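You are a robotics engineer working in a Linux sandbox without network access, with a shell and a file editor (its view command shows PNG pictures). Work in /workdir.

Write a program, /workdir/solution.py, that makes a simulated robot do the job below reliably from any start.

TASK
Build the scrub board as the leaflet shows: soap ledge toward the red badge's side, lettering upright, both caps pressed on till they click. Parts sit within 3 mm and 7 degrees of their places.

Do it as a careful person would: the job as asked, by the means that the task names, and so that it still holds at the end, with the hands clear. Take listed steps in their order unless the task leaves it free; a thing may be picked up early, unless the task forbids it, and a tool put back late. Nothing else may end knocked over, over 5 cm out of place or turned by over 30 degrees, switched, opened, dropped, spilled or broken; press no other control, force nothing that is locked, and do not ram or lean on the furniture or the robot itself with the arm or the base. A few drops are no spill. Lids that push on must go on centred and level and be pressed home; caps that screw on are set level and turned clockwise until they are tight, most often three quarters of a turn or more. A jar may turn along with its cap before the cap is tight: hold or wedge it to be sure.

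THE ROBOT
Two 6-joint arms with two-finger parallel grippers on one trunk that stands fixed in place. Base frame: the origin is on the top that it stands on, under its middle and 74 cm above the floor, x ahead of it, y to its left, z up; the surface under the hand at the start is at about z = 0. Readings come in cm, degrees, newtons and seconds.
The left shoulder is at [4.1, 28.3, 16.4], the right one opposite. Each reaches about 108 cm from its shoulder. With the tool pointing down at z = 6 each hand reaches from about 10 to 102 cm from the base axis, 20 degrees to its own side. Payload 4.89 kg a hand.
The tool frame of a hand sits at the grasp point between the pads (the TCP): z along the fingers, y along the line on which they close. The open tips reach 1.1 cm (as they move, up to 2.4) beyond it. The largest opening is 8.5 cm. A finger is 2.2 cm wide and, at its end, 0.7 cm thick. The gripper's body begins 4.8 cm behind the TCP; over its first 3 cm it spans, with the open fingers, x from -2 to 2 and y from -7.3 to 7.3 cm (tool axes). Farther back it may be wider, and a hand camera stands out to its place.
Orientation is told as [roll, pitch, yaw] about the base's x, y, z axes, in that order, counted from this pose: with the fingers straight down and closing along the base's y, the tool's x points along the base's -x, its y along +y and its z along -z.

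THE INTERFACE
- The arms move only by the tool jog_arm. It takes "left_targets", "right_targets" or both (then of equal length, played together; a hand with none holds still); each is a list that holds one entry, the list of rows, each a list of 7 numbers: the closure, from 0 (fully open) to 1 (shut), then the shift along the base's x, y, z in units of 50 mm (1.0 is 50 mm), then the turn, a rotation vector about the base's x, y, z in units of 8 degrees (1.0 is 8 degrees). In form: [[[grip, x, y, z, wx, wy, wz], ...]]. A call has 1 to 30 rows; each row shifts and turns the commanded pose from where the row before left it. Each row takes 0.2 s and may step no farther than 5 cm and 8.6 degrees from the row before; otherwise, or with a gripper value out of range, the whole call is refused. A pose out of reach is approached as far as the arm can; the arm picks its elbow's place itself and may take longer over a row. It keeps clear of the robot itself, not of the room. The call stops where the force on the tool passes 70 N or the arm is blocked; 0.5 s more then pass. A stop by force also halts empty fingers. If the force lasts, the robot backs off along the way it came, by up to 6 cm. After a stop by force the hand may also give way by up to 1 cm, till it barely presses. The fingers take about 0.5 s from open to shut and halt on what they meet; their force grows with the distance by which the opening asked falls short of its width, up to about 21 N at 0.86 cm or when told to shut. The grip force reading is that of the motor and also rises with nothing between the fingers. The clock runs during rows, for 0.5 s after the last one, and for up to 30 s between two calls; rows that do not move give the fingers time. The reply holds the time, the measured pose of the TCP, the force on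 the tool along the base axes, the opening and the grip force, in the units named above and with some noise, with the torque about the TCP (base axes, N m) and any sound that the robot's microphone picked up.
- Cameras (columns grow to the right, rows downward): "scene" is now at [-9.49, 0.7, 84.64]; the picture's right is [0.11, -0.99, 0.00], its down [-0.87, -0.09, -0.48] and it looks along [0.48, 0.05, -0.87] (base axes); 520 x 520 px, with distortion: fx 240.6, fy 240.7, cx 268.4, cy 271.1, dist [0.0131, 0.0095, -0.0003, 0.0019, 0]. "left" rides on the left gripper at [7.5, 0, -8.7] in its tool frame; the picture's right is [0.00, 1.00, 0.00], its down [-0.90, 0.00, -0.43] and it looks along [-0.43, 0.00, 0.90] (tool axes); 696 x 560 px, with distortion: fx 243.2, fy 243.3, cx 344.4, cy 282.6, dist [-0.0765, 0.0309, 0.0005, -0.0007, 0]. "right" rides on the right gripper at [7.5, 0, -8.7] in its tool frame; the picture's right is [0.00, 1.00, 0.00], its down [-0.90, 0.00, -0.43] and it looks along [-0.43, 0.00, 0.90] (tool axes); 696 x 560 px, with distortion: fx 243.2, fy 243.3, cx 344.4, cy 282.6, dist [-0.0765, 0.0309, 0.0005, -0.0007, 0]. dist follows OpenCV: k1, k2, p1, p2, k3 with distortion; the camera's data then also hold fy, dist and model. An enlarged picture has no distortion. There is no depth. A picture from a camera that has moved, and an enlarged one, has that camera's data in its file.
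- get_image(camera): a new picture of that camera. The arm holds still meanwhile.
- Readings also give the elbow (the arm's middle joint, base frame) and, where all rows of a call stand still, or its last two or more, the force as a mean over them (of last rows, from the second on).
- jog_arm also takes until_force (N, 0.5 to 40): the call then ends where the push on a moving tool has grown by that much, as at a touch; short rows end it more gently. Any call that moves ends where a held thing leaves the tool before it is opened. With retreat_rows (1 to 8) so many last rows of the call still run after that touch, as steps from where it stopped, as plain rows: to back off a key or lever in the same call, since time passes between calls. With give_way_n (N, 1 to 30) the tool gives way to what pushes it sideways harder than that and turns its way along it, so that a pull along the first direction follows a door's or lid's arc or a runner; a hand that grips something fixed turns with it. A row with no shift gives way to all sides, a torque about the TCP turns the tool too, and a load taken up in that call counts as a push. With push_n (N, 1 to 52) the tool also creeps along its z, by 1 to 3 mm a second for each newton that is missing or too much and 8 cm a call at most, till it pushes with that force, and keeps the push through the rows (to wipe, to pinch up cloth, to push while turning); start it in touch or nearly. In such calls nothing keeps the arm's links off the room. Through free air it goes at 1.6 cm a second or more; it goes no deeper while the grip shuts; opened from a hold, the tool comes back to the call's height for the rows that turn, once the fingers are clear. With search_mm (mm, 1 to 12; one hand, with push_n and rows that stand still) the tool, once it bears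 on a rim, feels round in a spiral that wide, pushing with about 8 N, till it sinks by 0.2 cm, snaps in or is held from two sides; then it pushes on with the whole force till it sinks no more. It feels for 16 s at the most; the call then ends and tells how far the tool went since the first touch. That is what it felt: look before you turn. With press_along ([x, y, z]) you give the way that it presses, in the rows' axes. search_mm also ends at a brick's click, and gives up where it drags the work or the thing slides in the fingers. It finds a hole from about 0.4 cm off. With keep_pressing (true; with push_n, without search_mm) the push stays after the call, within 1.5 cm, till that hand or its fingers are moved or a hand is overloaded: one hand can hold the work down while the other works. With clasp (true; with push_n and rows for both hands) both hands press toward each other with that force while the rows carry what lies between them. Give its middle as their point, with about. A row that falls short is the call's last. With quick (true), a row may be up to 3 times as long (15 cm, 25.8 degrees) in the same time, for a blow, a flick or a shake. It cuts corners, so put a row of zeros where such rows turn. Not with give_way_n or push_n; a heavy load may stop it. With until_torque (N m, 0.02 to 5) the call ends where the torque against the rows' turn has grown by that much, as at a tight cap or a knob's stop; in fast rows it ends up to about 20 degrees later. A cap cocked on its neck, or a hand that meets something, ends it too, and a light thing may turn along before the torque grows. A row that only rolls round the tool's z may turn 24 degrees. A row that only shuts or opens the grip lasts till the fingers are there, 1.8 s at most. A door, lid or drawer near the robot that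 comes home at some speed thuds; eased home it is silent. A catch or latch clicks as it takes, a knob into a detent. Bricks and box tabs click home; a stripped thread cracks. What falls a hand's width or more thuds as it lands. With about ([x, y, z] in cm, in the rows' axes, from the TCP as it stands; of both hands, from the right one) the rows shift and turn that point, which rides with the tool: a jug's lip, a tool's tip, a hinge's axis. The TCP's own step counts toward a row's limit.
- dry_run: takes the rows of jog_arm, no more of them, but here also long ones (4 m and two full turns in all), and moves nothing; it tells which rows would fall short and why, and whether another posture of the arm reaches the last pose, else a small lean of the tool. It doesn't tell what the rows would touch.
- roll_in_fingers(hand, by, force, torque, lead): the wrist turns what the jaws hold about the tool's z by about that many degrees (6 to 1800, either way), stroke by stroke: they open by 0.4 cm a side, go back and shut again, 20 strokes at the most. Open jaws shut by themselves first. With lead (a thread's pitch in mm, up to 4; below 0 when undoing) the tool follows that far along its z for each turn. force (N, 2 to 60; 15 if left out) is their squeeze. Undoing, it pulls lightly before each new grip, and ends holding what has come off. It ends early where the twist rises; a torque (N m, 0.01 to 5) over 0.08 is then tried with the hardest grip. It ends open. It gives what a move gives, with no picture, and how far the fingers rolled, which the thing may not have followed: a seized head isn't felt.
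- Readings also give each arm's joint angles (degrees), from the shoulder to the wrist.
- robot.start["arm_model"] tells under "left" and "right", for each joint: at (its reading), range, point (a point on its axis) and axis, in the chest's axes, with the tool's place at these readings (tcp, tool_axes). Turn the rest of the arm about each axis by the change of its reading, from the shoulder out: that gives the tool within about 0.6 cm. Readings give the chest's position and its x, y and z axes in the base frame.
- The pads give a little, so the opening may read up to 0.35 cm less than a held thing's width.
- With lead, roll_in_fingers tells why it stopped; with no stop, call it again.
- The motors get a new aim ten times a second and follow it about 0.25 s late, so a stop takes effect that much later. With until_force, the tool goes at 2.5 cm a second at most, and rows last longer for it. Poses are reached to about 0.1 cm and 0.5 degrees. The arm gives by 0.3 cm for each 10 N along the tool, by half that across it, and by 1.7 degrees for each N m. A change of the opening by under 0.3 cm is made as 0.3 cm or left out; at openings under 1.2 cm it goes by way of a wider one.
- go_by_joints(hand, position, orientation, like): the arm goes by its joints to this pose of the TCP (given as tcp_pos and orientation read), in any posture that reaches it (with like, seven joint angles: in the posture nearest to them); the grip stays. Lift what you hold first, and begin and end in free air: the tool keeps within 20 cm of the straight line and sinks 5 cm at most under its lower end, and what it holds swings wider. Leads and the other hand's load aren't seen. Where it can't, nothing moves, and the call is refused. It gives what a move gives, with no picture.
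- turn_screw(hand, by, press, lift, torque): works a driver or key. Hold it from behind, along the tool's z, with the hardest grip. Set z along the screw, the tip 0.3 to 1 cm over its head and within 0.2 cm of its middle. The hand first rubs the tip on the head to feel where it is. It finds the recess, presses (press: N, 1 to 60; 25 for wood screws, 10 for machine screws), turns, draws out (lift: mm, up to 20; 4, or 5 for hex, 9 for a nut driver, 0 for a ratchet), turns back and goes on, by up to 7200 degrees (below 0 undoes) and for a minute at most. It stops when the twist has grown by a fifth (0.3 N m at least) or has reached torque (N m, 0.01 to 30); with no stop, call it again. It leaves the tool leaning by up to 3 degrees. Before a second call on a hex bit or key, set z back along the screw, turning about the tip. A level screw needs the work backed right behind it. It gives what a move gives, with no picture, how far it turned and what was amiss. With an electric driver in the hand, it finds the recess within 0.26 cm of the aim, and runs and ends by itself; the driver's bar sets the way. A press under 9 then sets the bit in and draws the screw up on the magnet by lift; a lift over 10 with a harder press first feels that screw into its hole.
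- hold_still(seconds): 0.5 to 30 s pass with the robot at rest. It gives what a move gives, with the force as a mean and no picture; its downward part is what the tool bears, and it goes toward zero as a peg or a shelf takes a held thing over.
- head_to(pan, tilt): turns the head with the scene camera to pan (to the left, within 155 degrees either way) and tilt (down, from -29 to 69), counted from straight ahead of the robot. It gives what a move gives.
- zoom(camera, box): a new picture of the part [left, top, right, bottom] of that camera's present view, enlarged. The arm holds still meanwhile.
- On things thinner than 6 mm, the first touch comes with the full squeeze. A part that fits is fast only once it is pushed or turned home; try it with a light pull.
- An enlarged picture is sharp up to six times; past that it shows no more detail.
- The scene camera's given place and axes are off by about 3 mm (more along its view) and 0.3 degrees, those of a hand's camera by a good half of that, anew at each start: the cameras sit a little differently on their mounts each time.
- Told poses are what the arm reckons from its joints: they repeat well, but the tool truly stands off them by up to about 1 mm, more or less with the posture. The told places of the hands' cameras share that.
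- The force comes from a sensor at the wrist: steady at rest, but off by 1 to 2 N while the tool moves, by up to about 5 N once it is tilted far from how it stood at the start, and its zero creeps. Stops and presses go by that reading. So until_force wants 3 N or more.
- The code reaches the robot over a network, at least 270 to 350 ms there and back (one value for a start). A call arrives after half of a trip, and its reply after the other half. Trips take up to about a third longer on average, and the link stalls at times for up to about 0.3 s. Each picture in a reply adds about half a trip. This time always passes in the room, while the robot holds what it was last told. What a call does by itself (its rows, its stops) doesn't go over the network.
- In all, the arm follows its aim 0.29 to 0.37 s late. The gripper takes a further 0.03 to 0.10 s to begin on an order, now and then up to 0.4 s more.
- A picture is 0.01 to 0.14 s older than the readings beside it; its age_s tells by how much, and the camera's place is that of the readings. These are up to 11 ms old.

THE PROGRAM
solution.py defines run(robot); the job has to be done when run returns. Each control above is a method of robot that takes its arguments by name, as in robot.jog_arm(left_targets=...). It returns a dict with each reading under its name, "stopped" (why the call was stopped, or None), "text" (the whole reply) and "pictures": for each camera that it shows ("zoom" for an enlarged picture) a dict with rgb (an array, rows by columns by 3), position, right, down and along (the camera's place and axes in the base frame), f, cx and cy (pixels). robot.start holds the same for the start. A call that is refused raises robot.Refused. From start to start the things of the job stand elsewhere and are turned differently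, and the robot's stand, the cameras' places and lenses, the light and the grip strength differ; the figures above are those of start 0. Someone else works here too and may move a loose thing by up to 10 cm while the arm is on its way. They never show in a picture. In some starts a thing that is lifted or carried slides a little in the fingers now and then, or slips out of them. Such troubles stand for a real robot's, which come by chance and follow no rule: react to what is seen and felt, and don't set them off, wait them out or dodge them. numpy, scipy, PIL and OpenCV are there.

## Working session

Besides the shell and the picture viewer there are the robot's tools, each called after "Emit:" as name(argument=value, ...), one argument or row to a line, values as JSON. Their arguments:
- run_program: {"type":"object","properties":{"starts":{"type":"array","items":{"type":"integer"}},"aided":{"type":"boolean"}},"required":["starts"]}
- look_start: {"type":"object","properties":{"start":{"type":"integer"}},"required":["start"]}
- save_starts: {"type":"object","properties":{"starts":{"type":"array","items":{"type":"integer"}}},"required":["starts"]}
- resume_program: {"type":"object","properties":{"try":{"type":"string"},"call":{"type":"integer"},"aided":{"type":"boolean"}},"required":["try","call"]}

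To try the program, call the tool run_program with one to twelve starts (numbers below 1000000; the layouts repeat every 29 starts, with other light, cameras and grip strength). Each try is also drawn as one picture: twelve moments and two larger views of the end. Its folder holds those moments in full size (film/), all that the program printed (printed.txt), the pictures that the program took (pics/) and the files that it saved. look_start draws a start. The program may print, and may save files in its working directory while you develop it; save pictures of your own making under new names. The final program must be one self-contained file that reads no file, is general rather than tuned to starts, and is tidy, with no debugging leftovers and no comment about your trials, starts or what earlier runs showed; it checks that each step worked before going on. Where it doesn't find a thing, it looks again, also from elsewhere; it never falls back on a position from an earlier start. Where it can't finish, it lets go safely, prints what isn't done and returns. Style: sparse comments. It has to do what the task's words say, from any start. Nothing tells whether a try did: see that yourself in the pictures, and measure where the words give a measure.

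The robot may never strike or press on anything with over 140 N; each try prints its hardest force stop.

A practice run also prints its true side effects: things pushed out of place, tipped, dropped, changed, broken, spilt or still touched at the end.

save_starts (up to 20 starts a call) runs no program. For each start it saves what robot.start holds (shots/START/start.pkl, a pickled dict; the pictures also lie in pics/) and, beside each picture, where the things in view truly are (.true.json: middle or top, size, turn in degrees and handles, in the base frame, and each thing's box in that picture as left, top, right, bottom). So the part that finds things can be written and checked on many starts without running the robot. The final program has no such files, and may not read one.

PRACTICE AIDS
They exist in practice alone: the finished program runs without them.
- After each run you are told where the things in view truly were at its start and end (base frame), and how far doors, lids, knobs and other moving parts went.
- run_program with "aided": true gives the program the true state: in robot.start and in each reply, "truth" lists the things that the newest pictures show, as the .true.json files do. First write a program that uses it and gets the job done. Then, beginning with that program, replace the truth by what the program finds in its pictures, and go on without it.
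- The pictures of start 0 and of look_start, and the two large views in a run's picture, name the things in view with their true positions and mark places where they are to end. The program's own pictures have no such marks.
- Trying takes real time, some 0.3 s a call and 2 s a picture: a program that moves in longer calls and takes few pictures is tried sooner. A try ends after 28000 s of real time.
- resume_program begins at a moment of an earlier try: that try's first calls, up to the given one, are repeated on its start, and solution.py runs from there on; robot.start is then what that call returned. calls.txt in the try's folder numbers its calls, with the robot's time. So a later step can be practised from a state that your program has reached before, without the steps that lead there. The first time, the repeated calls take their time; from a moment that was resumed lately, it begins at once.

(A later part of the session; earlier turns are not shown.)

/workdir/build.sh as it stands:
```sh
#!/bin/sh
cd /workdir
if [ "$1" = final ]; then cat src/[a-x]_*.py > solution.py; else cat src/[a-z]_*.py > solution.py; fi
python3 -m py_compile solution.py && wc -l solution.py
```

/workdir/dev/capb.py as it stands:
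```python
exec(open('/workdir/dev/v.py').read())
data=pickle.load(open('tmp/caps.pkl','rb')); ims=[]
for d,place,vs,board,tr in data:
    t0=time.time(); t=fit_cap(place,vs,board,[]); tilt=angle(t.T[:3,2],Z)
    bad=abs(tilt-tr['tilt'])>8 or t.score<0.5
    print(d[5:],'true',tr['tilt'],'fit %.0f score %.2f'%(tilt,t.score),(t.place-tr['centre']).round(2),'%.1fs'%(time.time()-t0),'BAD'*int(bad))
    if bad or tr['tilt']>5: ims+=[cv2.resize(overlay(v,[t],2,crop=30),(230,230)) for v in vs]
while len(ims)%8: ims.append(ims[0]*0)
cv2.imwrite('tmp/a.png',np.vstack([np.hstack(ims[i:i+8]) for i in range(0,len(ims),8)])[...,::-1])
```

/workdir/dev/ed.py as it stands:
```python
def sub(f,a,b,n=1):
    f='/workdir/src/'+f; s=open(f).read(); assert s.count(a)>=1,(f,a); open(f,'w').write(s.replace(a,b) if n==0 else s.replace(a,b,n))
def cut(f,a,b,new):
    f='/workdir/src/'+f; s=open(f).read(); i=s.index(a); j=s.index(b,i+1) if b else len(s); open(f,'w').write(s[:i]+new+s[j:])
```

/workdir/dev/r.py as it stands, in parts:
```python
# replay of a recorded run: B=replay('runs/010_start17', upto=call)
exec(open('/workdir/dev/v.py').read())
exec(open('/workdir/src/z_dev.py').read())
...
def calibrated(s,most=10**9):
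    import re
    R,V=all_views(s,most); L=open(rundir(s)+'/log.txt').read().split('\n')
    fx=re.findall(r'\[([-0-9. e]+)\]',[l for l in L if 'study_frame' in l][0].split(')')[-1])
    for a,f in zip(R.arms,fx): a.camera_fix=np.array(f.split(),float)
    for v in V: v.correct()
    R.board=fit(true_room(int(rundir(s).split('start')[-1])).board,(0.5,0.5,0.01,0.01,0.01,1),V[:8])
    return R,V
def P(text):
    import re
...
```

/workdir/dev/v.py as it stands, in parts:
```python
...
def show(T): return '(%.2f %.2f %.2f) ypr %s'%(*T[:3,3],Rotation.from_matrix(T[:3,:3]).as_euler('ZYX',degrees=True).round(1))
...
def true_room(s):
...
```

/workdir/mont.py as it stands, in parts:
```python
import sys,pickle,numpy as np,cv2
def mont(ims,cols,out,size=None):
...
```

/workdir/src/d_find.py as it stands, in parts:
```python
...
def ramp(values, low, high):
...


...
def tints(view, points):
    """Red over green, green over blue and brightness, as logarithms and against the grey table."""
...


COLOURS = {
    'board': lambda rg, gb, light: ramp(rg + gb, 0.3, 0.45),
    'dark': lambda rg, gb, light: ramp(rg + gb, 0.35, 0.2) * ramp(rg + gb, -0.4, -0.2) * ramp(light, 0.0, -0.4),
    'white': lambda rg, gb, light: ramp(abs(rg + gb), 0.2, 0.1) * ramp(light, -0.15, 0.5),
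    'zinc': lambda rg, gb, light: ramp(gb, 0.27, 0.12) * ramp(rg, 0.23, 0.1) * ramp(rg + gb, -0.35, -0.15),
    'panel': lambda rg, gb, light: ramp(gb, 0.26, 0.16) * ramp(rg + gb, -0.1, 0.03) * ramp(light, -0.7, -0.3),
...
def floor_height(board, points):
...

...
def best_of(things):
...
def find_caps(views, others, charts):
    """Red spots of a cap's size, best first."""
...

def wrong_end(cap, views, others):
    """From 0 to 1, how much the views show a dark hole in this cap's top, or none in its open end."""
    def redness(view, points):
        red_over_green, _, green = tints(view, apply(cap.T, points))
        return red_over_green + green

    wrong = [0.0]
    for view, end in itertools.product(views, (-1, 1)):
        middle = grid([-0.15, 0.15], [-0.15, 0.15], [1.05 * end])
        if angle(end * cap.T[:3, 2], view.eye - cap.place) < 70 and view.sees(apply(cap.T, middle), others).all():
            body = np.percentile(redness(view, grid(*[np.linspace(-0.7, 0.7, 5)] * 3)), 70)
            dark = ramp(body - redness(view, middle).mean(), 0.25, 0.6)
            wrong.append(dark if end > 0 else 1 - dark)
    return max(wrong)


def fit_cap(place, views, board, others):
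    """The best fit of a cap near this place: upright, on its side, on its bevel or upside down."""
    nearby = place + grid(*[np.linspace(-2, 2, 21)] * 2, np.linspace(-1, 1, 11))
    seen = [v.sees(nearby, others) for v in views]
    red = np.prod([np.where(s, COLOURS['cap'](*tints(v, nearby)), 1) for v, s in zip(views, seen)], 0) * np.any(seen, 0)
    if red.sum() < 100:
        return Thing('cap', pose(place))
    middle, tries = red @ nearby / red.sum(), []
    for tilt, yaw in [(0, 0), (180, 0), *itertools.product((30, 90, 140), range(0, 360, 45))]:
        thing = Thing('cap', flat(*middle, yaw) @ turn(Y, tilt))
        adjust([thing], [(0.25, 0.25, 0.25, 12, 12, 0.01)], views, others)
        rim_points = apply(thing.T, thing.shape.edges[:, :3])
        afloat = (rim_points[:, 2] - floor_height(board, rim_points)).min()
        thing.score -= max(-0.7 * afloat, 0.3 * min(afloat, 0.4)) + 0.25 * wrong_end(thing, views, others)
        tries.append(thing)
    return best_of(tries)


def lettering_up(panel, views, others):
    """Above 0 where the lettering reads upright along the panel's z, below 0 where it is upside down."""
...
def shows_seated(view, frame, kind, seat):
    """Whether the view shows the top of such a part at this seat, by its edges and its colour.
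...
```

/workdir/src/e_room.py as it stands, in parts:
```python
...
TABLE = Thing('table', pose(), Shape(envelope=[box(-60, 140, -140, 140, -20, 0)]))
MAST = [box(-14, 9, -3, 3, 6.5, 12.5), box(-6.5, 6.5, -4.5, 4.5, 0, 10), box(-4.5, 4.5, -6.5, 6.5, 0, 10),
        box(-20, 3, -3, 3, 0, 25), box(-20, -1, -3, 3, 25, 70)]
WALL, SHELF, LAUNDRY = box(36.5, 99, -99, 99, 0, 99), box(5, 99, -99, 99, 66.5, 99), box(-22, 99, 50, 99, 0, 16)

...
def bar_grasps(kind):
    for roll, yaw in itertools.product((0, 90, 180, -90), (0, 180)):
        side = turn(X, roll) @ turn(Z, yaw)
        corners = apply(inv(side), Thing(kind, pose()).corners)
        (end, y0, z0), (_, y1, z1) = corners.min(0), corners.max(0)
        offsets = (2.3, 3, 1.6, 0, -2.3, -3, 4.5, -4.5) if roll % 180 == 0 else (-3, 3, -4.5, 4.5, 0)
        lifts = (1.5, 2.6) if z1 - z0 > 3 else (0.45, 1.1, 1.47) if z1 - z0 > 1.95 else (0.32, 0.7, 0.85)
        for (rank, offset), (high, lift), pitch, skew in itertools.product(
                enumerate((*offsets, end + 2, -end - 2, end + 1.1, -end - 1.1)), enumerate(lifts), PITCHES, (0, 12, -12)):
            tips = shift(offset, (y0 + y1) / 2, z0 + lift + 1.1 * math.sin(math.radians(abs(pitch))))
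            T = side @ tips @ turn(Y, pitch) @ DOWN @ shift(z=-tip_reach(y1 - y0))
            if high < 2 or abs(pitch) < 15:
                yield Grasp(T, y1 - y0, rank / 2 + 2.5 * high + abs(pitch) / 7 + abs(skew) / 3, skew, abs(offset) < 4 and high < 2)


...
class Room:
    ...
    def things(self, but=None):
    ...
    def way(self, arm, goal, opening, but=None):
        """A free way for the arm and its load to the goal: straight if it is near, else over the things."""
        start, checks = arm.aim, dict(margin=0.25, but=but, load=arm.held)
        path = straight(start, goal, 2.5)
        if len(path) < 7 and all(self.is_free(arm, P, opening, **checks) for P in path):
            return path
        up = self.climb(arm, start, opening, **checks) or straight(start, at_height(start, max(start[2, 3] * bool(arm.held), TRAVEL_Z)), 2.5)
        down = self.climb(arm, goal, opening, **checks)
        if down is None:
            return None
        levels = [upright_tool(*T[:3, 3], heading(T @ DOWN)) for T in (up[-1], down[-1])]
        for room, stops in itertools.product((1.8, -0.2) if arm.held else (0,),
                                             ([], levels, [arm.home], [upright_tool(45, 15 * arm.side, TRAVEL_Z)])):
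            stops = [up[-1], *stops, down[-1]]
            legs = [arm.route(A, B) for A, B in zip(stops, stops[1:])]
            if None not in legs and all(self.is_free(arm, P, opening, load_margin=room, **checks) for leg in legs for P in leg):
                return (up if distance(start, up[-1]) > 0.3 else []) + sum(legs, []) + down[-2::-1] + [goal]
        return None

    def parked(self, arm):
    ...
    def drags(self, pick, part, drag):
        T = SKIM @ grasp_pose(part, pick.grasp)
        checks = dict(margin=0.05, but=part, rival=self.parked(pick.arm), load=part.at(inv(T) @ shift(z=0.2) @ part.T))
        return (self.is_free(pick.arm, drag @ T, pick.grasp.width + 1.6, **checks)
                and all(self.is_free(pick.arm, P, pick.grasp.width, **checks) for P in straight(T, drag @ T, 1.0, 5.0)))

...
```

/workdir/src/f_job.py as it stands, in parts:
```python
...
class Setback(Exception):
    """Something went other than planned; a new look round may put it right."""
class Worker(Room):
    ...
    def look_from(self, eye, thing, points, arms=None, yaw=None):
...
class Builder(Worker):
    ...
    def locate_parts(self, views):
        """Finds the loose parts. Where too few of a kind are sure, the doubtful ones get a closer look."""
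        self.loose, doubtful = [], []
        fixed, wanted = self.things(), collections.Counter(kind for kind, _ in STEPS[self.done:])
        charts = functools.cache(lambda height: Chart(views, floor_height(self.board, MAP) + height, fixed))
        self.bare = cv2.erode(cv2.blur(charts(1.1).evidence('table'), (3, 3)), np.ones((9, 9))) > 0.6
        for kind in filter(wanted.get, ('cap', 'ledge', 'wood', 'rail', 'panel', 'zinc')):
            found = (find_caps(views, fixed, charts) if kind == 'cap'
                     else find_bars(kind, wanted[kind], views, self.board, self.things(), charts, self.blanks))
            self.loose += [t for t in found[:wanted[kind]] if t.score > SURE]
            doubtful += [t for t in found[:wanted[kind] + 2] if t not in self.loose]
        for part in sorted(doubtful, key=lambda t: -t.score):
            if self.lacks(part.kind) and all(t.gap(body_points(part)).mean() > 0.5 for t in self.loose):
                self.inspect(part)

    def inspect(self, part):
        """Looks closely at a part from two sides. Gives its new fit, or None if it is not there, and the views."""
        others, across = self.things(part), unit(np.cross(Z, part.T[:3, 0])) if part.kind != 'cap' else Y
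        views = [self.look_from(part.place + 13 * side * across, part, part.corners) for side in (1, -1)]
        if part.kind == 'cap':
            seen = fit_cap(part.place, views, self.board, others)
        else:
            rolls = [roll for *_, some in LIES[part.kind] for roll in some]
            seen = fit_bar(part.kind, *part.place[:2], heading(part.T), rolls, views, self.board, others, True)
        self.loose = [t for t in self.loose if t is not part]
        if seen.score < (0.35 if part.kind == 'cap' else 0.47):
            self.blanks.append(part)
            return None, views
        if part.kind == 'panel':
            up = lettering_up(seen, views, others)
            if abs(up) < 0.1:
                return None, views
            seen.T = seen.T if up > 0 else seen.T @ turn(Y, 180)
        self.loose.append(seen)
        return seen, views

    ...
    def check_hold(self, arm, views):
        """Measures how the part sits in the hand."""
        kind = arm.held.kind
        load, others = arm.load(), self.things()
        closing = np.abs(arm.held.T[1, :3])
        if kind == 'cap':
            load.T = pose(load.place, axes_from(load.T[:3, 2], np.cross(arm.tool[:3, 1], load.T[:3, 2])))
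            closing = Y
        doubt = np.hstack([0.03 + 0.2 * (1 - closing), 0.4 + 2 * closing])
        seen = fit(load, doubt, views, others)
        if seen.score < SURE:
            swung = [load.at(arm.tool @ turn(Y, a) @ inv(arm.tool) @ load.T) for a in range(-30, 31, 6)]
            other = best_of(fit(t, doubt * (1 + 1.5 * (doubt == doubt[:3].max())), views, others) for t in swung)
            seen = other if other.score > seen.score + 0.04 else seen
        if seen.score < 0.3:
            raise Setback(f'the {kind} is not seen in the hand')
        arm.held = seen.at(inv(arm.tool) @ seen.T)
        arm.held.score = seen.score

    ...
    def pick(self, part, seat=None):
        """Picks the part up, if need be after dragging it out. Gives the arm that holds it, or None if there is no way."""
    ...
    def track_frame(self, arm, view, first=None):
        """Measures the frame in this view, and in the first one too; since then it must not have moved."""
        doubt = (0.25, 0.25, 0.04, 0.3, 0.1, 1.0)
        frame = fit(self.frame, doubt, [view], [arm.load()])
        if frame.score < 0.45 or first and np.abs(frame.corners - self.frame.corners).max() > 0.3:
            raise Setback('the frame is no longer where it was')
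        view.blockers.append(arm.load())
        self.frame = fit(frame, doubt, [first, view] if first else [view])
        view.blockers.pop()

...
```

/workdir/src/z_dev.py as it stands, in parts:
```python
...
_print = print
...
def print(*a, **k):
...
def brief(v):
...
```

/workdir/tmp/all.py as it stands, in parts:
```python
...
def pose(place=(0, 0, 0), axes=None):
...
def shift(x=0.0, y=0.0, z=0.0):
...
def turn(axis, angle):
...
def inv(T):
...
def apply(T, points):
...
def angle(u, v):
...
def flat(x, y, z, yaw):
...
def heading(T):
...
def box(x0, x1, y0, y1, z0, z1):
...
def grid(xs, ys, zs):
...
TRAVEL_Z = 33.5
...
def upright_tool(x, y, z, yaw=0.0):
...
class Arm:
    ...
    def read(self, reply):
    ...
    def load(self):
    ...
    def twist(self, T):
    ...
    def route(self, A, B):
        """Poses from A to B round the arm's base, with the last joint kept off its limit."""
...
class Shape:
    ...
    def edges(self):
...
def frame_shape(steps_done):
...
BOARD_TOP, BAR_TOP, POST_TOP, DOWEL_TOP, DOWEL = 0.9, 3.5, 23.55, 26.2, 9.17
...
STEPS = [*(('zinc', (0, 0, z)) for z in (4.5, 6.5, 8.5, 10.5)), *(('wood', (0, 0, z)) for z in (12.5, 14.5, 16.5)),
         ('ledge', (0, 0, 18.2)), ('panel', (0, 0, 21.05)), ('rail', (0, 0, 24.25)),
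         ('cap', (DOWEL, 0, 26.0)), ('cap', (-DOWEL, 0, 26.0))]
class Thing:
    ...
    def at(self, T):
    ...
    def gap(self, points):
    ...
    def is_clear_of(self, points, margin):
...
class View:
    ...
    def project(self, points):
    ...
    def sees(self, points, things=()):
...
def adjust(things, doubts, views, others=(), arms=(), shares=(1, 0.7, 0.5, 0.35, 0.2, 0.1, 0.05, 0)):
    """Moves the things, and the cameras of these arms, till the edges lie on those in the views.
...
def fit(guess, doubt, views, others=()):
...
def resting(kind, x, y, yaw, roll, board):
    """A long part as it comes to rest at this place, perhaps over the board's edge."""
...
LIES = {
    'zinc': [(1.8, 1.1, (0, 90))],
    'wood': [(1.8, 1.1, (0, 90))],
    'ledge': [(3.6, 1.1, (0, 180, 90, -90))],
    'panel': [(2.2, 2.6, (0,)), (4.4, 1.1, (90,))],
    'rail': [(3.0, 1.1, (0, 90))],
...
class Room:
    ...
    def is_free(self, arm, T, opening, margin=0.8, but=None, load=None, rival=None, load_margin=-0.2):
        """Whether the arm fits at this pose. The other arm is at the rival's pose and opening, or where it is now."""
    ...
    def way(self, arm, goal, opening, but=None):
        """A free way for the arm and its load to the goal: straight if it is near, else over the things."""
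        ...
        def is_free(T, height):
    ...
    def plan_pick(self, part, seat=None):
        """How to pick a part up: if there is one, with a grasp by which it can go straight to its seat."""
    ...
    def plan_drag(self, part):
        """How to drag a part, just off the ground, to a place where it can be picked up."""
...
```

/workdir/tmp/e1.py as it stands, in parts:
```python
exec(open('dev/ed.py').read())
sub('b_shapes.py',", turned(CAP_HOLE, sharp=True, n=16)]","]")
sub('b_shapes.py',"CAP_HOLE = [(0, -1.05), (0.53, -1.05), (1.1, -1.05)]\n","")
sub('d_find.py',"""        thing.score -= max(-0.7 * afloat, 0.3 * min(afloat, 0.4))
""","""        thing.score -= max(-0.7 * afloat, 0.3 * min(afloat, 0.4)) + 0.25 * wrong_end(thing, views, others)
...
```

View /workdir/tmp/a.png

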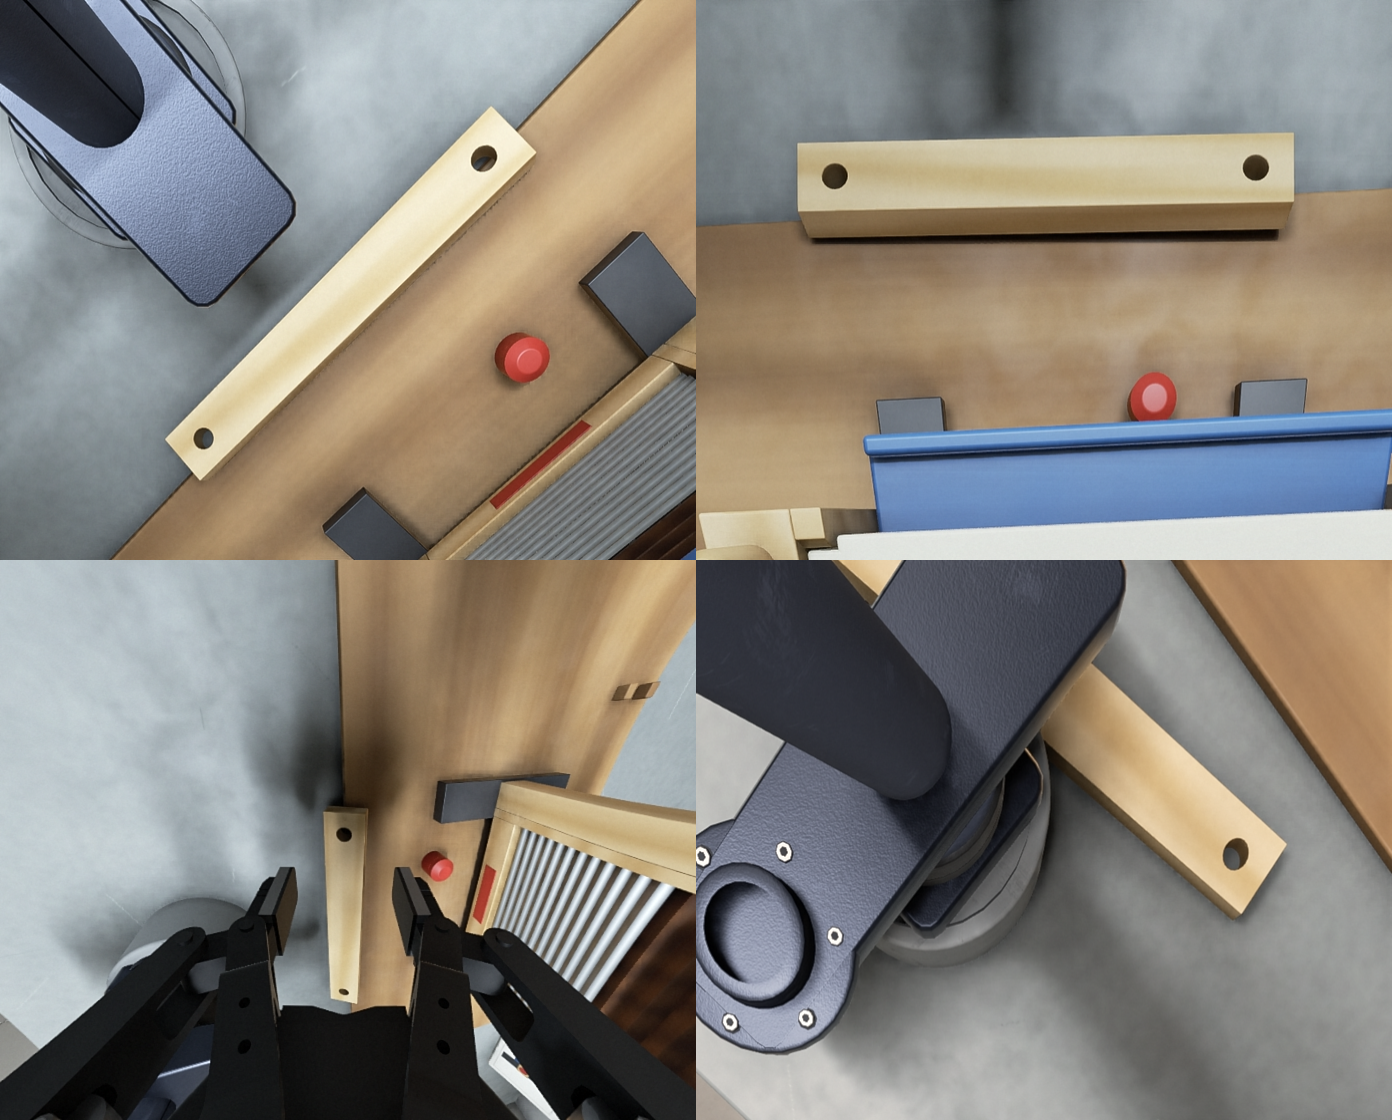

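```bash
cd /workdir; grep -h "hold .* cap " runs/019*/log.txt runs/020*/log.txt | sed -E 's/.*\] cap ([0-9.]+).*/\1/' | sort | tr '\n' ' '; echo; grep -h "take .* cap " runs/019*/log.txt runs/020*/log.txt | sed -E 's/.*last //' | sort | tr '\n' ' '; echo; cat > tmp/t14.py <<'EOF'
exec(open('/workdir/dev/r.py').read())
R,V=calibrated(311,127)
T=true_room(311); a=T.arms[1]; a.aim=a.tool=V[126].tool; a.opening=8.5
_print('free here',T.is_free(a,a.aim,8.5,0.25),a.twist(a.aim))
for name,goal in (('home',a.home),('mid',upright_tool(45,-15,TRAVEL_Z))):
    leg=a.route(a.aim,goal); _print(name,[int(T.is_free(a,p,8.5,0.25)) for p in leg],[p[:2,3].round(0).tolist() for p in leg[:6]])
ims=[]
for v in (V[107],V[126],V[2],V[6]):
    im=v.rgb.copy()
    for r,z,c in ((5,0,(255,0,0)),(6,0,(0,255,0))):
        for p in v.project(np.array([[r*math.cos(t),r*math.sin(t),z] for t in np.linspace(0,6.28,40)])): cv2.circle(im,tuple(p.astype(int)),1,c,-1)
    for p in v.project(np.vstack([grid([9],np.linspace(-3,3,7),[6.5,12.5]),grid(np.linspace(0,9,10),[-3,3],[6.5,12.5])])): cv2.circle(im,tuple(p.astype(int)),1,(255,255,0),-1)
    ims.append(im)
cv2.imwrite('tmp/a.png',np.vstack([np.hstack(ims[:2]),np.hstack(ims[2:])])[...,::-1])
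EOF
python3 tmp/t14.py
```

```text
0.38 0.42 0.45 0.47 0.57 0.61 0.61 0.62 0.62 0.62 0.63 0.65 0.65 0.65 0.65 0.66 0.66 0.67 0.67 0.67 0.67 0.67 0.68 0.68 0.68 0.68 0.69 0.69 0.69 0.69 0.69 0.69 0.70 0.70 0.70 0.70 0.70 0.71 0.71 0.71 0.71 0.71 0.71 0.71 0.71 0.71 0.72 0.72 0.72 0.72 0.72 0.73 0.73 0.73 0.73 0.73 0.73 0.73 0.74 0.74 0.74 0.74 0.74 0.75 0.75 0.75 0.75 0.75 0.76 0.76 0.76 0.76 0.76 0.77 0.78 0.78 0.78 0.79 0.79 0.80 
0.58 0.66 0.67 0.68 0.69 0.69 0.70 0.70 0.71 0.71 0.71 0.72 0.75 0.76 0.76 0.76 0.77 0.77 0.78 0.78 0.78 0.78 0.79 0.79 0.79 0.80 0.81 0.81 0.81 0.81 0.81 0.82 0.83 0.83 0.83 0.83 0.83 0.83 0.83 0.84 0.84 0.84 0.86 
free here True 126.67787600173946
home [1, 1, 1, 1, 0, 1, 1, 1, 1, 1, 1, 1, 1, 1, 1, 1, 1, 1, 1, 1, 1, 1, 1, 1, 1, 1, 1, 1, 1, 1] [[-9.0, -14.0], [-7.0, -13.0], [-5.0, -12.0], [-3.0, -11.0], [-0.0, -11.0], [2.0, -10.0]]
mid [1, 1, 1, 0, 0, 0, 0, 0, 0, 0, 1, 1, 1, 1, 1, 1, 1, 1, 1, 1, 1, 1, 1, 1, 1, 1, 1, 1, 1, 1] [[-10.0, -14.0], [-9.0, -13.0], [-8.0, -11.0], [-6.0, -10.0], [-5.0, -9.0], [-3.0, -8.0]]
```

View /workdir/tmp/a.png

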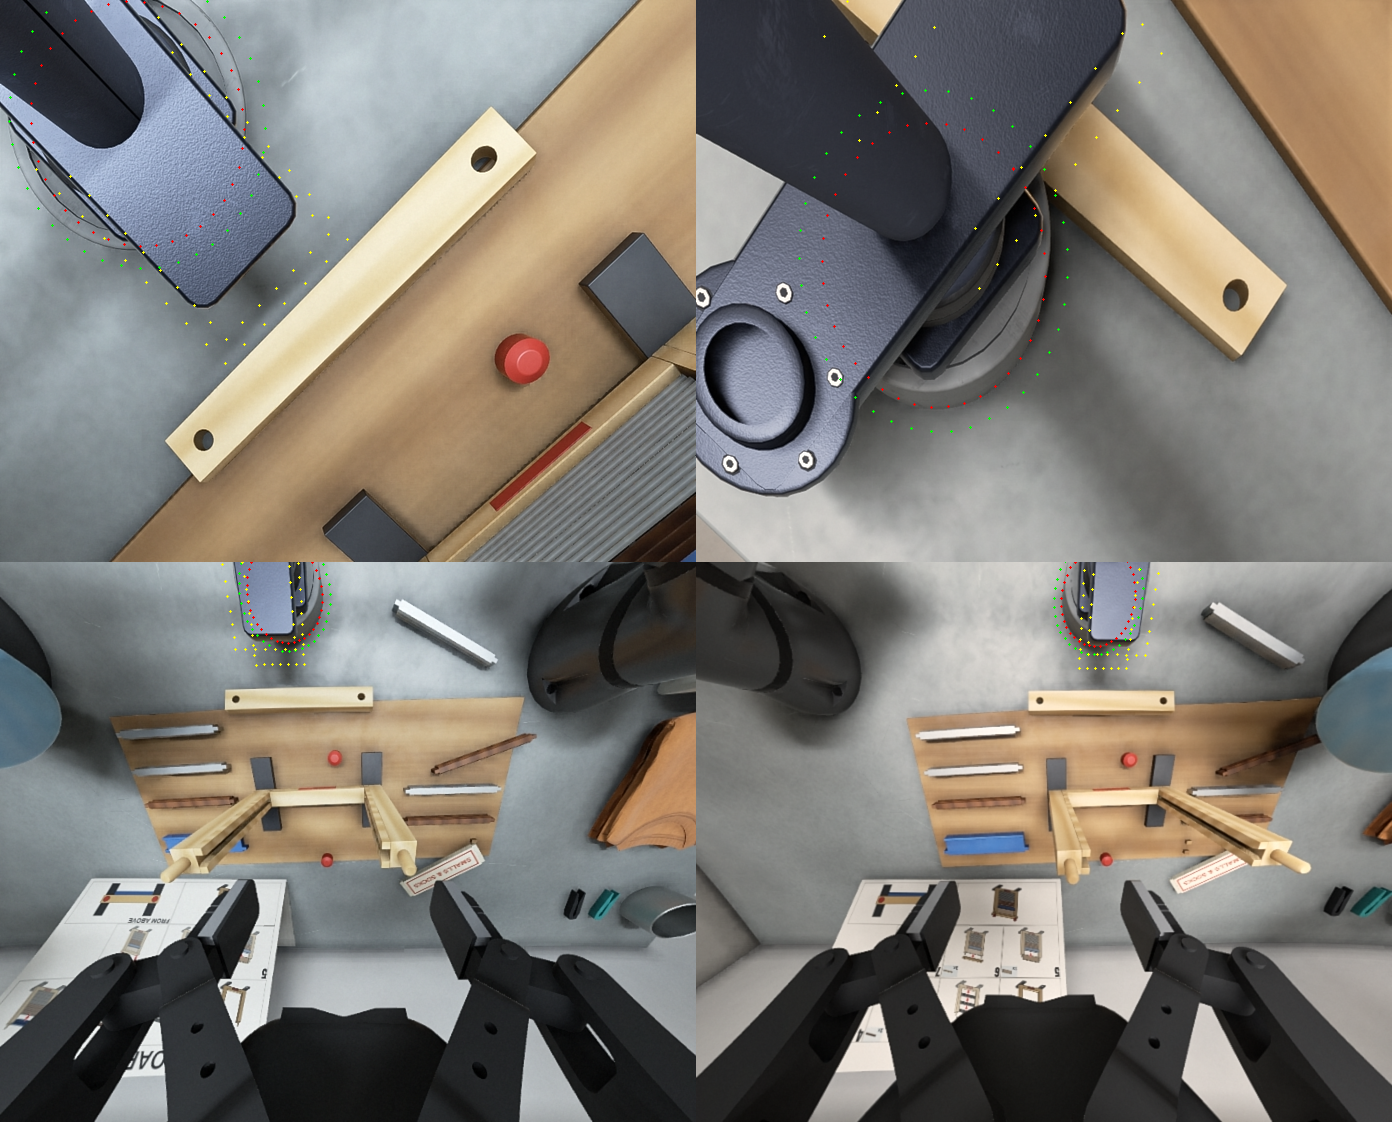

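```bash
cd /workdir; cat > tmp/e2.py <<'EOF'
exec(open('dev/ed.py').read())
cut('e_room.py','MAST = [','WALL, SHELF','''MAST = [box(-14, 8.2, -3, 3, 6.5, 12.5), box(-20, 3, -3, 3, 0, 25), box(-20, -1, -3, 3, 25, 70),
        *(box(-x, x, -y, y, 0, 10) for x, y in ((5.6, 3.2), (4.6, 4.6), (3.2, 5.6)))]
''')
cut('e_room.py','        for room, stops in itertools.product((1.8','            stops = [up[-1]','''        wide = [shift(y=12 * arm.side) @ T for T in (up[-1], down[-1])]
        detours = [[], levels, [arm.home], [upright_tool(45, 15 * arm.side, TRAVEL_Z)], wide[:1], wide[1:], wide]
        for room, stops in itertools.product((1.8, -0.2) if arm.held else (0,), detours):
''')
sub('e_room.py','''            tips = shift(offset, (y0 + y1) / 2, z0 + lift + 1.1 * math.sin(math.radians(abs(pitch))))
''','''            lift += np.sin(np.radians(np.abs([pitch, skew]))) @ (1.1, (y0 - y1) / 2)
            tips = shift(offset, (y0 + y1) / 2, z0 + lift)
''')
sub('e_room.py','''        checks = dict(margin=0.05, but=part, rival=self.parked(pick.arm), load=part.at(inv(T) @ shift(z=0.2) @ part.T))
''','''        overlap = min(t.gap(apply(part.T, part.shape.skin)).min() for t in (*self.things(part), self.fixtures))
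        checks = dict(margin=0.05, but=part, rival=self.parked(pick.arm), load=part.at(inv(T) @ shift(z=0.2) @ part.T),
                      load_margin=min(overlap, 0) - 0.2)
''')
cut('d_find.py','''        rim_points = apply(thing.T''','''        tries.append(thing)
    return best_of(tries)


def lettering_up''','''        singles = [thing.at(thing.T) for _ in views]
        for single, view in zip(singles, views):
            adjust([single], [(0.08, 0.08, 0.08, 1, 1, 0.01)], [view], others, shares=(1, 0.5, 0.2, 0))
        rim_points = apply(thing.T, thing.shape.edges[:, :3])
        afloat = abs((rim_points[:, 2] - floor_height(board, rim_points)).min())
        thing.score = (np.mean([t.score for t in singles if t.score] or 0)
                       - 0.12 * ramp(afloat, 0.15, 0.45) - 0.25 * wrong_end(thing, views, others))
''')
sub('d_find.py','def wrong_end(','''def caps_on(frame, views):
    """Red spots of a cap's size that lie on the frame."""
    spots = apply(frame.T, grid(np.arange(-11, 11, 0.4), np.arange(-3, 3, 0.4), np.arange(4, 28.5, 0.4)))
    spots = spots[np.minimum(frame.gap(spots) - 0.8, 1.4 - frame.gap(spots - 0.2 * Z)) > 0]
    seen = np.array([v.sees(spots, [frame]) for v in views])
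    red = (seen * [COLOURS['cap'](*tints(v, spots)) for v in views]).sum(0) / (seen.sum(0) + 1)
    cap = Thing('cap', pose(spots[red.argmax()]))
    cap.score = 0.5
    return [cap] if red.max() > 0.7 else []


def wrong_end(''')
sub('f_job.py','found = (find_caps(views, fixed, charts) if kind','found = (find_caps(views, fixed, charts) + caps_on(self.frame, views) if kind')
cut('f_job.py','''        """Looks closely at a part from two sides.''','''        if part.kind == 'cap':
            seen = fit_cap''','''        """Looks closely at a part from several sides. Gives its new fit, or None if it is not there, and the views."""
        bearings = (0, 120, 240) if part.kind == 'cap' else (90, 270)
        others, swing = self.things(part), heading(part.T) + (0, 0, 30, -30)[self.surveys % 4]
        views = [self.look_from(part.place + apply(turn(Z, swing + a), 13 * X), part, part.corners) for a in bearings]
''')
sub('f_job.py','''        if seen.score < 0.3:
            raise Setback(f'the {kind} is not seen in the hand')''','''        if seen.score < (0.52 if kind == 'cap' else 0.4):
            raise Setback(f'the {kind} is not seen well in the hand')''')
sub('f_job.py','''        doubt = (0.25, 0.25, 0.04, 0.3, 0.1, 1.0)
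        frame = fit(self.frame, doubt, [view], [arm.load()])
''','''        doubt = np.array([0.25, 0.25, 0.04, 0.3, 0.1, 1.0])
        frame = best_of(fit(self.frame, doubt * share, [view], [arm.load()]) for share in (0.3, 1))
''')
sub('f_job.py','self.frame = fit(frame, doubt, [first, view] if first else [view])','self.frame = fit(frame, doubt / 2, [first, view] if first else [view])')
EOF
python3 tmp/e2.py; ./build.sh; grep -h "hold " runs/019*/log.txt runs/020*/log.txt | grep -v " cap " | sed -E 's/.*\] ([a-z]+) ([0-9.]+).*/\2\1/' | sort | head -12 | tr '\n' ' '; echo; sed -i 's/if bad or tr\[.tilt.\]>5/if bad/; s/^while len(ims)%8/ims=ims or [np.zeros((230,230,3),np.uint8)]\nwhile len(ims)%8/' dev/capb.py; python3 dev/capset.py '019*' '020*'; python3 dev/capb.py | cut -c1-100
```

```text
1835 solution.py
0.53zinc 0.55zinc 0.55zinc 0.56wood 0.56zinc 0.56zinc 0.56zinc 0.57zinc 0.57zinc 0.57zinc 0.57zinc 0.58rail 
65
017_start204 true 0 fit 0 score 0.79 [0.06 0.05 0.02] 0.6s 
017_start204 true 0 fit 0 score 0.79 [0.04 0.05 0.08] 0.6s 
017_start208 true 0 fit 0 score 0.83 [ 0.06 -0.06  0.03] 0.5s 
017_start208 true 0 fit 0 score 0.83 [ 0.08 -0.01  0.  ] 0.5s 
017_start211 true 0 fit 1 score 0.72 [-0.07 -0.01  0.03] 0.5s 
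017_start231 true 0 fit 0 score 0.70 [0.03 0.01 0.16] 0.5s 
017_start231 true 0 fit 0 score 0.81 [-0.07  0.04  0.15] 0.5s 
018_start241 true 0 fit 0 score 0.78 [-0.04  0.09  0.04] 0.5s 
018_start241 true 88 fit 87 score 0.75 [0.   0.01 0.08] 0.5s 
018_start241 true 88 fit 89 score 0.66 [-0.01  0.04 -0.05] 0.6s 
018_start241 true 0 fit 0 score 0.83 [-0.06 -0.04  0.03] 0.5s 
018_start242 true 0 fit 0 score 0.77 [ 0.14  0.05 -0.04] 0.5s 
018_start242 true 180 fit 180 score 0.75 [ 0.11 -0.01 -0.12] 0.5s 
018_start242 true 88 fit 89 score 0.70 [ 0.02 -0.15  0.02] 0.5s 
018_start242 true 88 fit 88 score 0.67 [ 0.01 -0.05  0.09] 0.5s 
018_start242 true 88 fit 88 score 0.68 [ 0.1  -0.08 -0.  ] 0.5s 
018_start242 true 86 fit 88 score 0.58 [ 0.02  0.12 -0.07] 0.5s 
018_start242 true 88 fit 88 score 0.70 [ 0.19  0.09 -0.  ] 0.6s 
018_start242 true 0 fit 0 score 0.84 [ 0.1  -0.1   0.03] 0.6s 
018_start242 true 0 fit 0 score 0.83 [ 0.11 -0.01 -0.01] 0.5s 
018_start252 true 0 fit 1 score 0.75 [-0.05  0.15 -0.03] 0.5s 
018_start252 true 141 fit 140 score 0.69 [0.   0.15 0.01] 0.5s 
019_start205 true 0 fit 1 score 0.83 [ 0.04 -0.16 -0.07] 0.5s 
019_start205 true 0 fit 1 score 0.83 [ 0.06 -0.15 -0.04] 0.5s 
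019_start215 true 88 fit 86 score 0.64 [ 0.13  0.06 -0.01] 0.5s 
019_start215 true 90 fit 91 score 0.70 [ 0.12 -0.09 -0.17] 0.5s 
019_start215 true 0 fit 5 score 0.61 [-0.   -0.09 -0.01] 0.5s 
019_start215 true 0 fit 0 score 0.84 [ 0.   -0.02 -0.02] 0.5s 
019_start235 true 180 fit 179 score 0.79 [ 0.11  0.19 -0.12] 0.6s 
019_start235 true 88 fit 88 score 0.64 [0.02 0.16 0.11] 0.6s 
019_start235 true 0 fit 1 score 0.82 [-0.05  0.22  0.11] 0.5s 
019_start235 true 0 fit 1 score 0.81 [0.06 0.13 0.02] 0.5s 
019_start244 true 88 fit 88 score 0.75 [ 0.08  0.08 -0.01] 0.5s 
019_start244 true 88 fit 89 score 0.68 [ 0.05 -0.05 -0.03] 0.5s 
019_start244 true 0 fit 0 score 0.83 [ 0.02 -0.04  0.06] 0.5s 
019_start244 true 0 fit 0 score 0.83 [ 0.02 -0.05 -0.05] 0.5s 
019_start251 true 0 fit 0 score 0.84 [-0.03  0.04  0.08] 0.5s 
019_start251 true 0 fit 0 score 0.81 [-0.11  0.19  0.03] 0.5s 
019_start252 true 0 fit 1 score 0.75 [-0.07  0.03  0.02] 0.5s 
019_start252 true 141 fit 141 score 0.66 [ 0.02  0.12 -0.06] 0.5s 
019_start252 true 180 fit 179 score 0.75 [-0.07  0.04 -0.11] 0.5s 
019_start252 true 86 fit 86 score 0.74 [-0.02  0.05 -0.02] 0.5s 
019_start252 true 0 fit 0 score 0.82 [-0.03  0.03  0.05] 0.5s 
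019_start253 true 0 fit 1 score 0.82 [-0.02  0.07  0.03] 0.5s 
020_start290 true 0 fit 0 score 0.77 [0.03 0.03 0.07] 0.5s 
020_start290 true 29 fit 29 score 0.79 [0.01 0.   0.14] 0.5s 
020_start291 true 0 fit 1 score 0.74 [ 0.08  0.04 -0.03] 0.5s 
020_start291 true 0 fit 1 score 0.77 [0.01 0.07 0.01] 0.5s 
020_start293 true 180 fit 179 score 0.77 [ 0.13  0.06 -0.12] 0.5s 
020_start293 true 88 fit 88 score 0.66 [0.01 0.09 0.04] 0.5s 
020_start293 true 0 fit 1 score 0.83 [-0.    0.05  0.04] 0.5s 
020_start293 true 0 fit 1 score 0.81 [ 0.08  0.01 -0.02] 0.6s 
020_start296 true 0 fit 1 score 0.81 [ 0.14 -0.05 -0.1 ] 0.5s 
020_start296 true 0 fit 0 score 0.84 [ 0.1  -0.02 -0.07] 0.5s 
020_start296 true 0 fit 0 score 0.81 [-0.04  0.06  0.02] 0.5s 
020_start299 true 0 fit 0 score 0.78 [ 0.02  0.05 -0.03] 0.5s 
020_start299 true 88 fit 88 score 0.77 [ 0.03 -0.06  0.04] 0.5s 
020_start299 true 88 fit 89 score 0.64 [-0.   -0.12 -0.17] 0.5s 
020_start303 true 88 fit 88 score 0.63 [0.01 0.02 0.07] 0.5s 
020_start303 true 88 fit 89 score 0.70 [ 0.07 -0.11  0.03] 0.5s 
020_start303 true 0 fit 0 score 0.82 [ 0.   -0.05  0.1 ] 0.5s 
020_start303 true 0 fit 1 score 0.83 [ 0.15 -0.01 -0.07] 0.5s 
020_start314 true 88 fit 89 score 0.72 [ 0.05  0.07 -0.04] 0.5s 
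020_start314 true 0 fit 1 score 0.82 [-0.12  0.15  0.08] 0.5s 
020_start314 true 0 fit 0 score 0.84 [-0.19  0.08  0.06] 0.5s 
```

```bash
cd /workdir; cat > tmp/e2.py <<'EOF'
exec(open('dev/ed.py').read())
cut('d_find.py','''    """Red spots of a cap's size that lie on the frame."""''','''    spots = spots[np.minimum''','''    """A red spot of a cap's size that lies on the frame, beside the dowels."""
    spots = grid(np.arange(-11, 11, 0.4), np.arange(-3, 3, 0.4), np.arange(4, 28, 0.4))
    spots = apply(frame.T, spots[np.hypot(abs(spots[:, 0]) - DOWEL, spots[:, 1]) > 1.6])
''')
EOF
python3 tmp/e2.py; sed -i "s/^    print(d\[5:\]/    if bad: print(d[5:]/" dev/capb.py; cat > tmp/t15.py <<'EOF'
exec(open('/workdir/dev/r.py').read())
R,V=calibrated(299,153); F=Thing('frame',P('35.24 5.91 0.96|-86.3 0 0'),frame_shape(11))
t0=time.time(); c=caps_on(F,V[135:151]); _print(brief(c),time.time()-t0)
_print(brief(caps_on(Thing('frame',F.T,frame_shape(0)),V[:8])))
t=fit_cap(c[0].place,V[133:135],R.board,[F]); _print(brief(t))
T=true_room(299); T.frame=F; T.loose=[t]; t0=time.time(); _print(brief(T.plan_pick(t,STEPS[11][1])),time.time()-t0)
del R,V
R,V=calibrated(235,230); F=Thing('frame',P('37.46 3.42 0.94|-90.3 0 0'),frame_shape(11))
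_print(brief(caps_on(F,V[213:229])),[shows_seated(v,F,*STEPS[11]) for v in (V[211],V[212],V[229])])
T=true_room(311); T.frame=Thing('frame',T.frame.T,frame_shape(9)); p=Thing('rail',P('6.85 -1.2 0.7|101.2 0 0')); T.loose=[p]
t0=time.time(); _print(brief(T.plan_pick(p,STEPS[9][1])),brief(T.plan_drag(p)),time.time()-t0)
p=Thing('rail',P('12.44 1.15 1.36|90.6 -0.9 -25.2')); T.loose=[p]
t0=time.time(); _print(brief(T.plan_pick(p,STEPS[9][1])),brief(T.plan_drag(p)),time.time()-t0)
a=T.arms[1]; a.aim=a.tool=upright_tool(-11.48,-15.13,33.55,-135.1); _print(len(T.way(a,a.home,8.5)))
EOF
python3 tmp/t15.py
```

```text
[cap 0.50 (34.19 12.86 27.36|0.0 0.0 0.0)] 1.2114782333374023
[]
cap 0.39 (34.44 13.49 27.12|1.8 85.7 178.2)
[left, G[(-1.93 0.52 -0.00|-105.0 0.0 -90.0) w2.1 c13.5], 4.10, 43.75, None] 0.3072981834411621
[] [True, True, True]
None [right, G[(-8.80 0.00 2.09|180.0 0.0 180.0) w3.0 c4.0], 5.00, 4.20, (6.00 0.00 0.00|0.0 0.0 0.0)] 5.791441202163696
[left, G[(3.84 0.00 2.00|180.0 -20.0 180.0) w3.0 c7.4], 3.90, 16.10, None] [left, G[(8.80 -0.00 2.47|-0.0 0.0 180.0) w3.0 c6.5], 5.00, 6.58, (0.00 3.00 0.00|0.0 0.0 0.0)] 6.893455743789673
35
```

```bash
cd /workdir; ./build.sh; cat > dev/cover.py <<'EOF'
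# planner coverage for moved or dropped parts: cover.py seed count
exec(open('/workdir/dev/v.py').read())
rng=np.random.default_rng(int(sys.argv[1])); order=['zinc','wood','ledge','panel','rail','cap']; bad=[]
for n in range(int(sys.argv[2])):
    s=int(rng.integers(29)); R=true_room(s); p=R.loose[rng.integers(len(R.loose))]
    k=[i for i,(kk,_) in enumerate(STEPS) if kk==p.kind][-1]
    R.frame=Thing('frame',R.frame.T,frame_shape(k)); R.loose=[t for t in R.loose if order.index(t.kind)>order.index(p.kind)]
    dropped=rng.random()<0.5
    for _ in range(200):
        a=rng.uniform(0,6.28); c=R.frame.place if dropped and rng.random()<0.6 else p.place
        x,y=c[:2]+rng.uniform(3,10)*np.array([math.cos(a),math.sin(a)]); yaw=heading(p.T)+rng.uniform(-30,30)*(2 if dropped else 1)
        if p.kind=='cap':
            tilt=rng.choice([0,90,90,180]) if dropped else angle(p.T[:3,2],Z)
            q=Thing('cap',flat(x,y,float(floor_height(R.board,np.array([x,y,0])))+1.1,rng.uniform(0,360))@turn(Y,tilt))
        else: q=resting(p.kind,x,y,yaw,rng.choice([r for *_,rs in LIES[p.kind] for r in rs]) if dropped else 90*(abs(p.T[2,2])<0.5),R.board)
        sk=apply(q.T,q.shape.skin)
        if all(t.is_clear_of(sk,0.1 if dropped else 1.2) for t in [*R.things(),R.fixtures]) and R.board.is_clear_of(sk*(1,1,0)+1.5*Z,0.1) and min(np.linalg.norm((sk-a.base)[:,:2],axis=1).min() for a in R.arms)>7.5: break
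    else: continue
    R.loose.append(q); t0=time.time()
    pl=R.plan_pick(q,STEPS[k][1]); how='pick' if pl else 'drag' if R.plan_drag(q) else 'NONE'
    if how=='NONE':
        keep=R.loose; R.loose=[q]
        if R.plan_pick(q) or R.plan_drag(q): how='aside'
        else: bad.append((s,k,q.kind,q.T,dropped)); pickle.dump(bad,open(f'/workdir/tmp/bad{sys.argv[1]}.pkl','wb'))
    print(n,s,q.kind,'dropped' if dropped else 'moved',how,show(q.T),'rel',apply(inv(R.frame.T),q.place).round(0),'%.0fs'%(time.time()-t0),flush=True)
EOF
nohup nice python3 dev/cover.py 1 400 > tmp/cover1.txt 2>&1 &
```

```text
1836 solution.py
```

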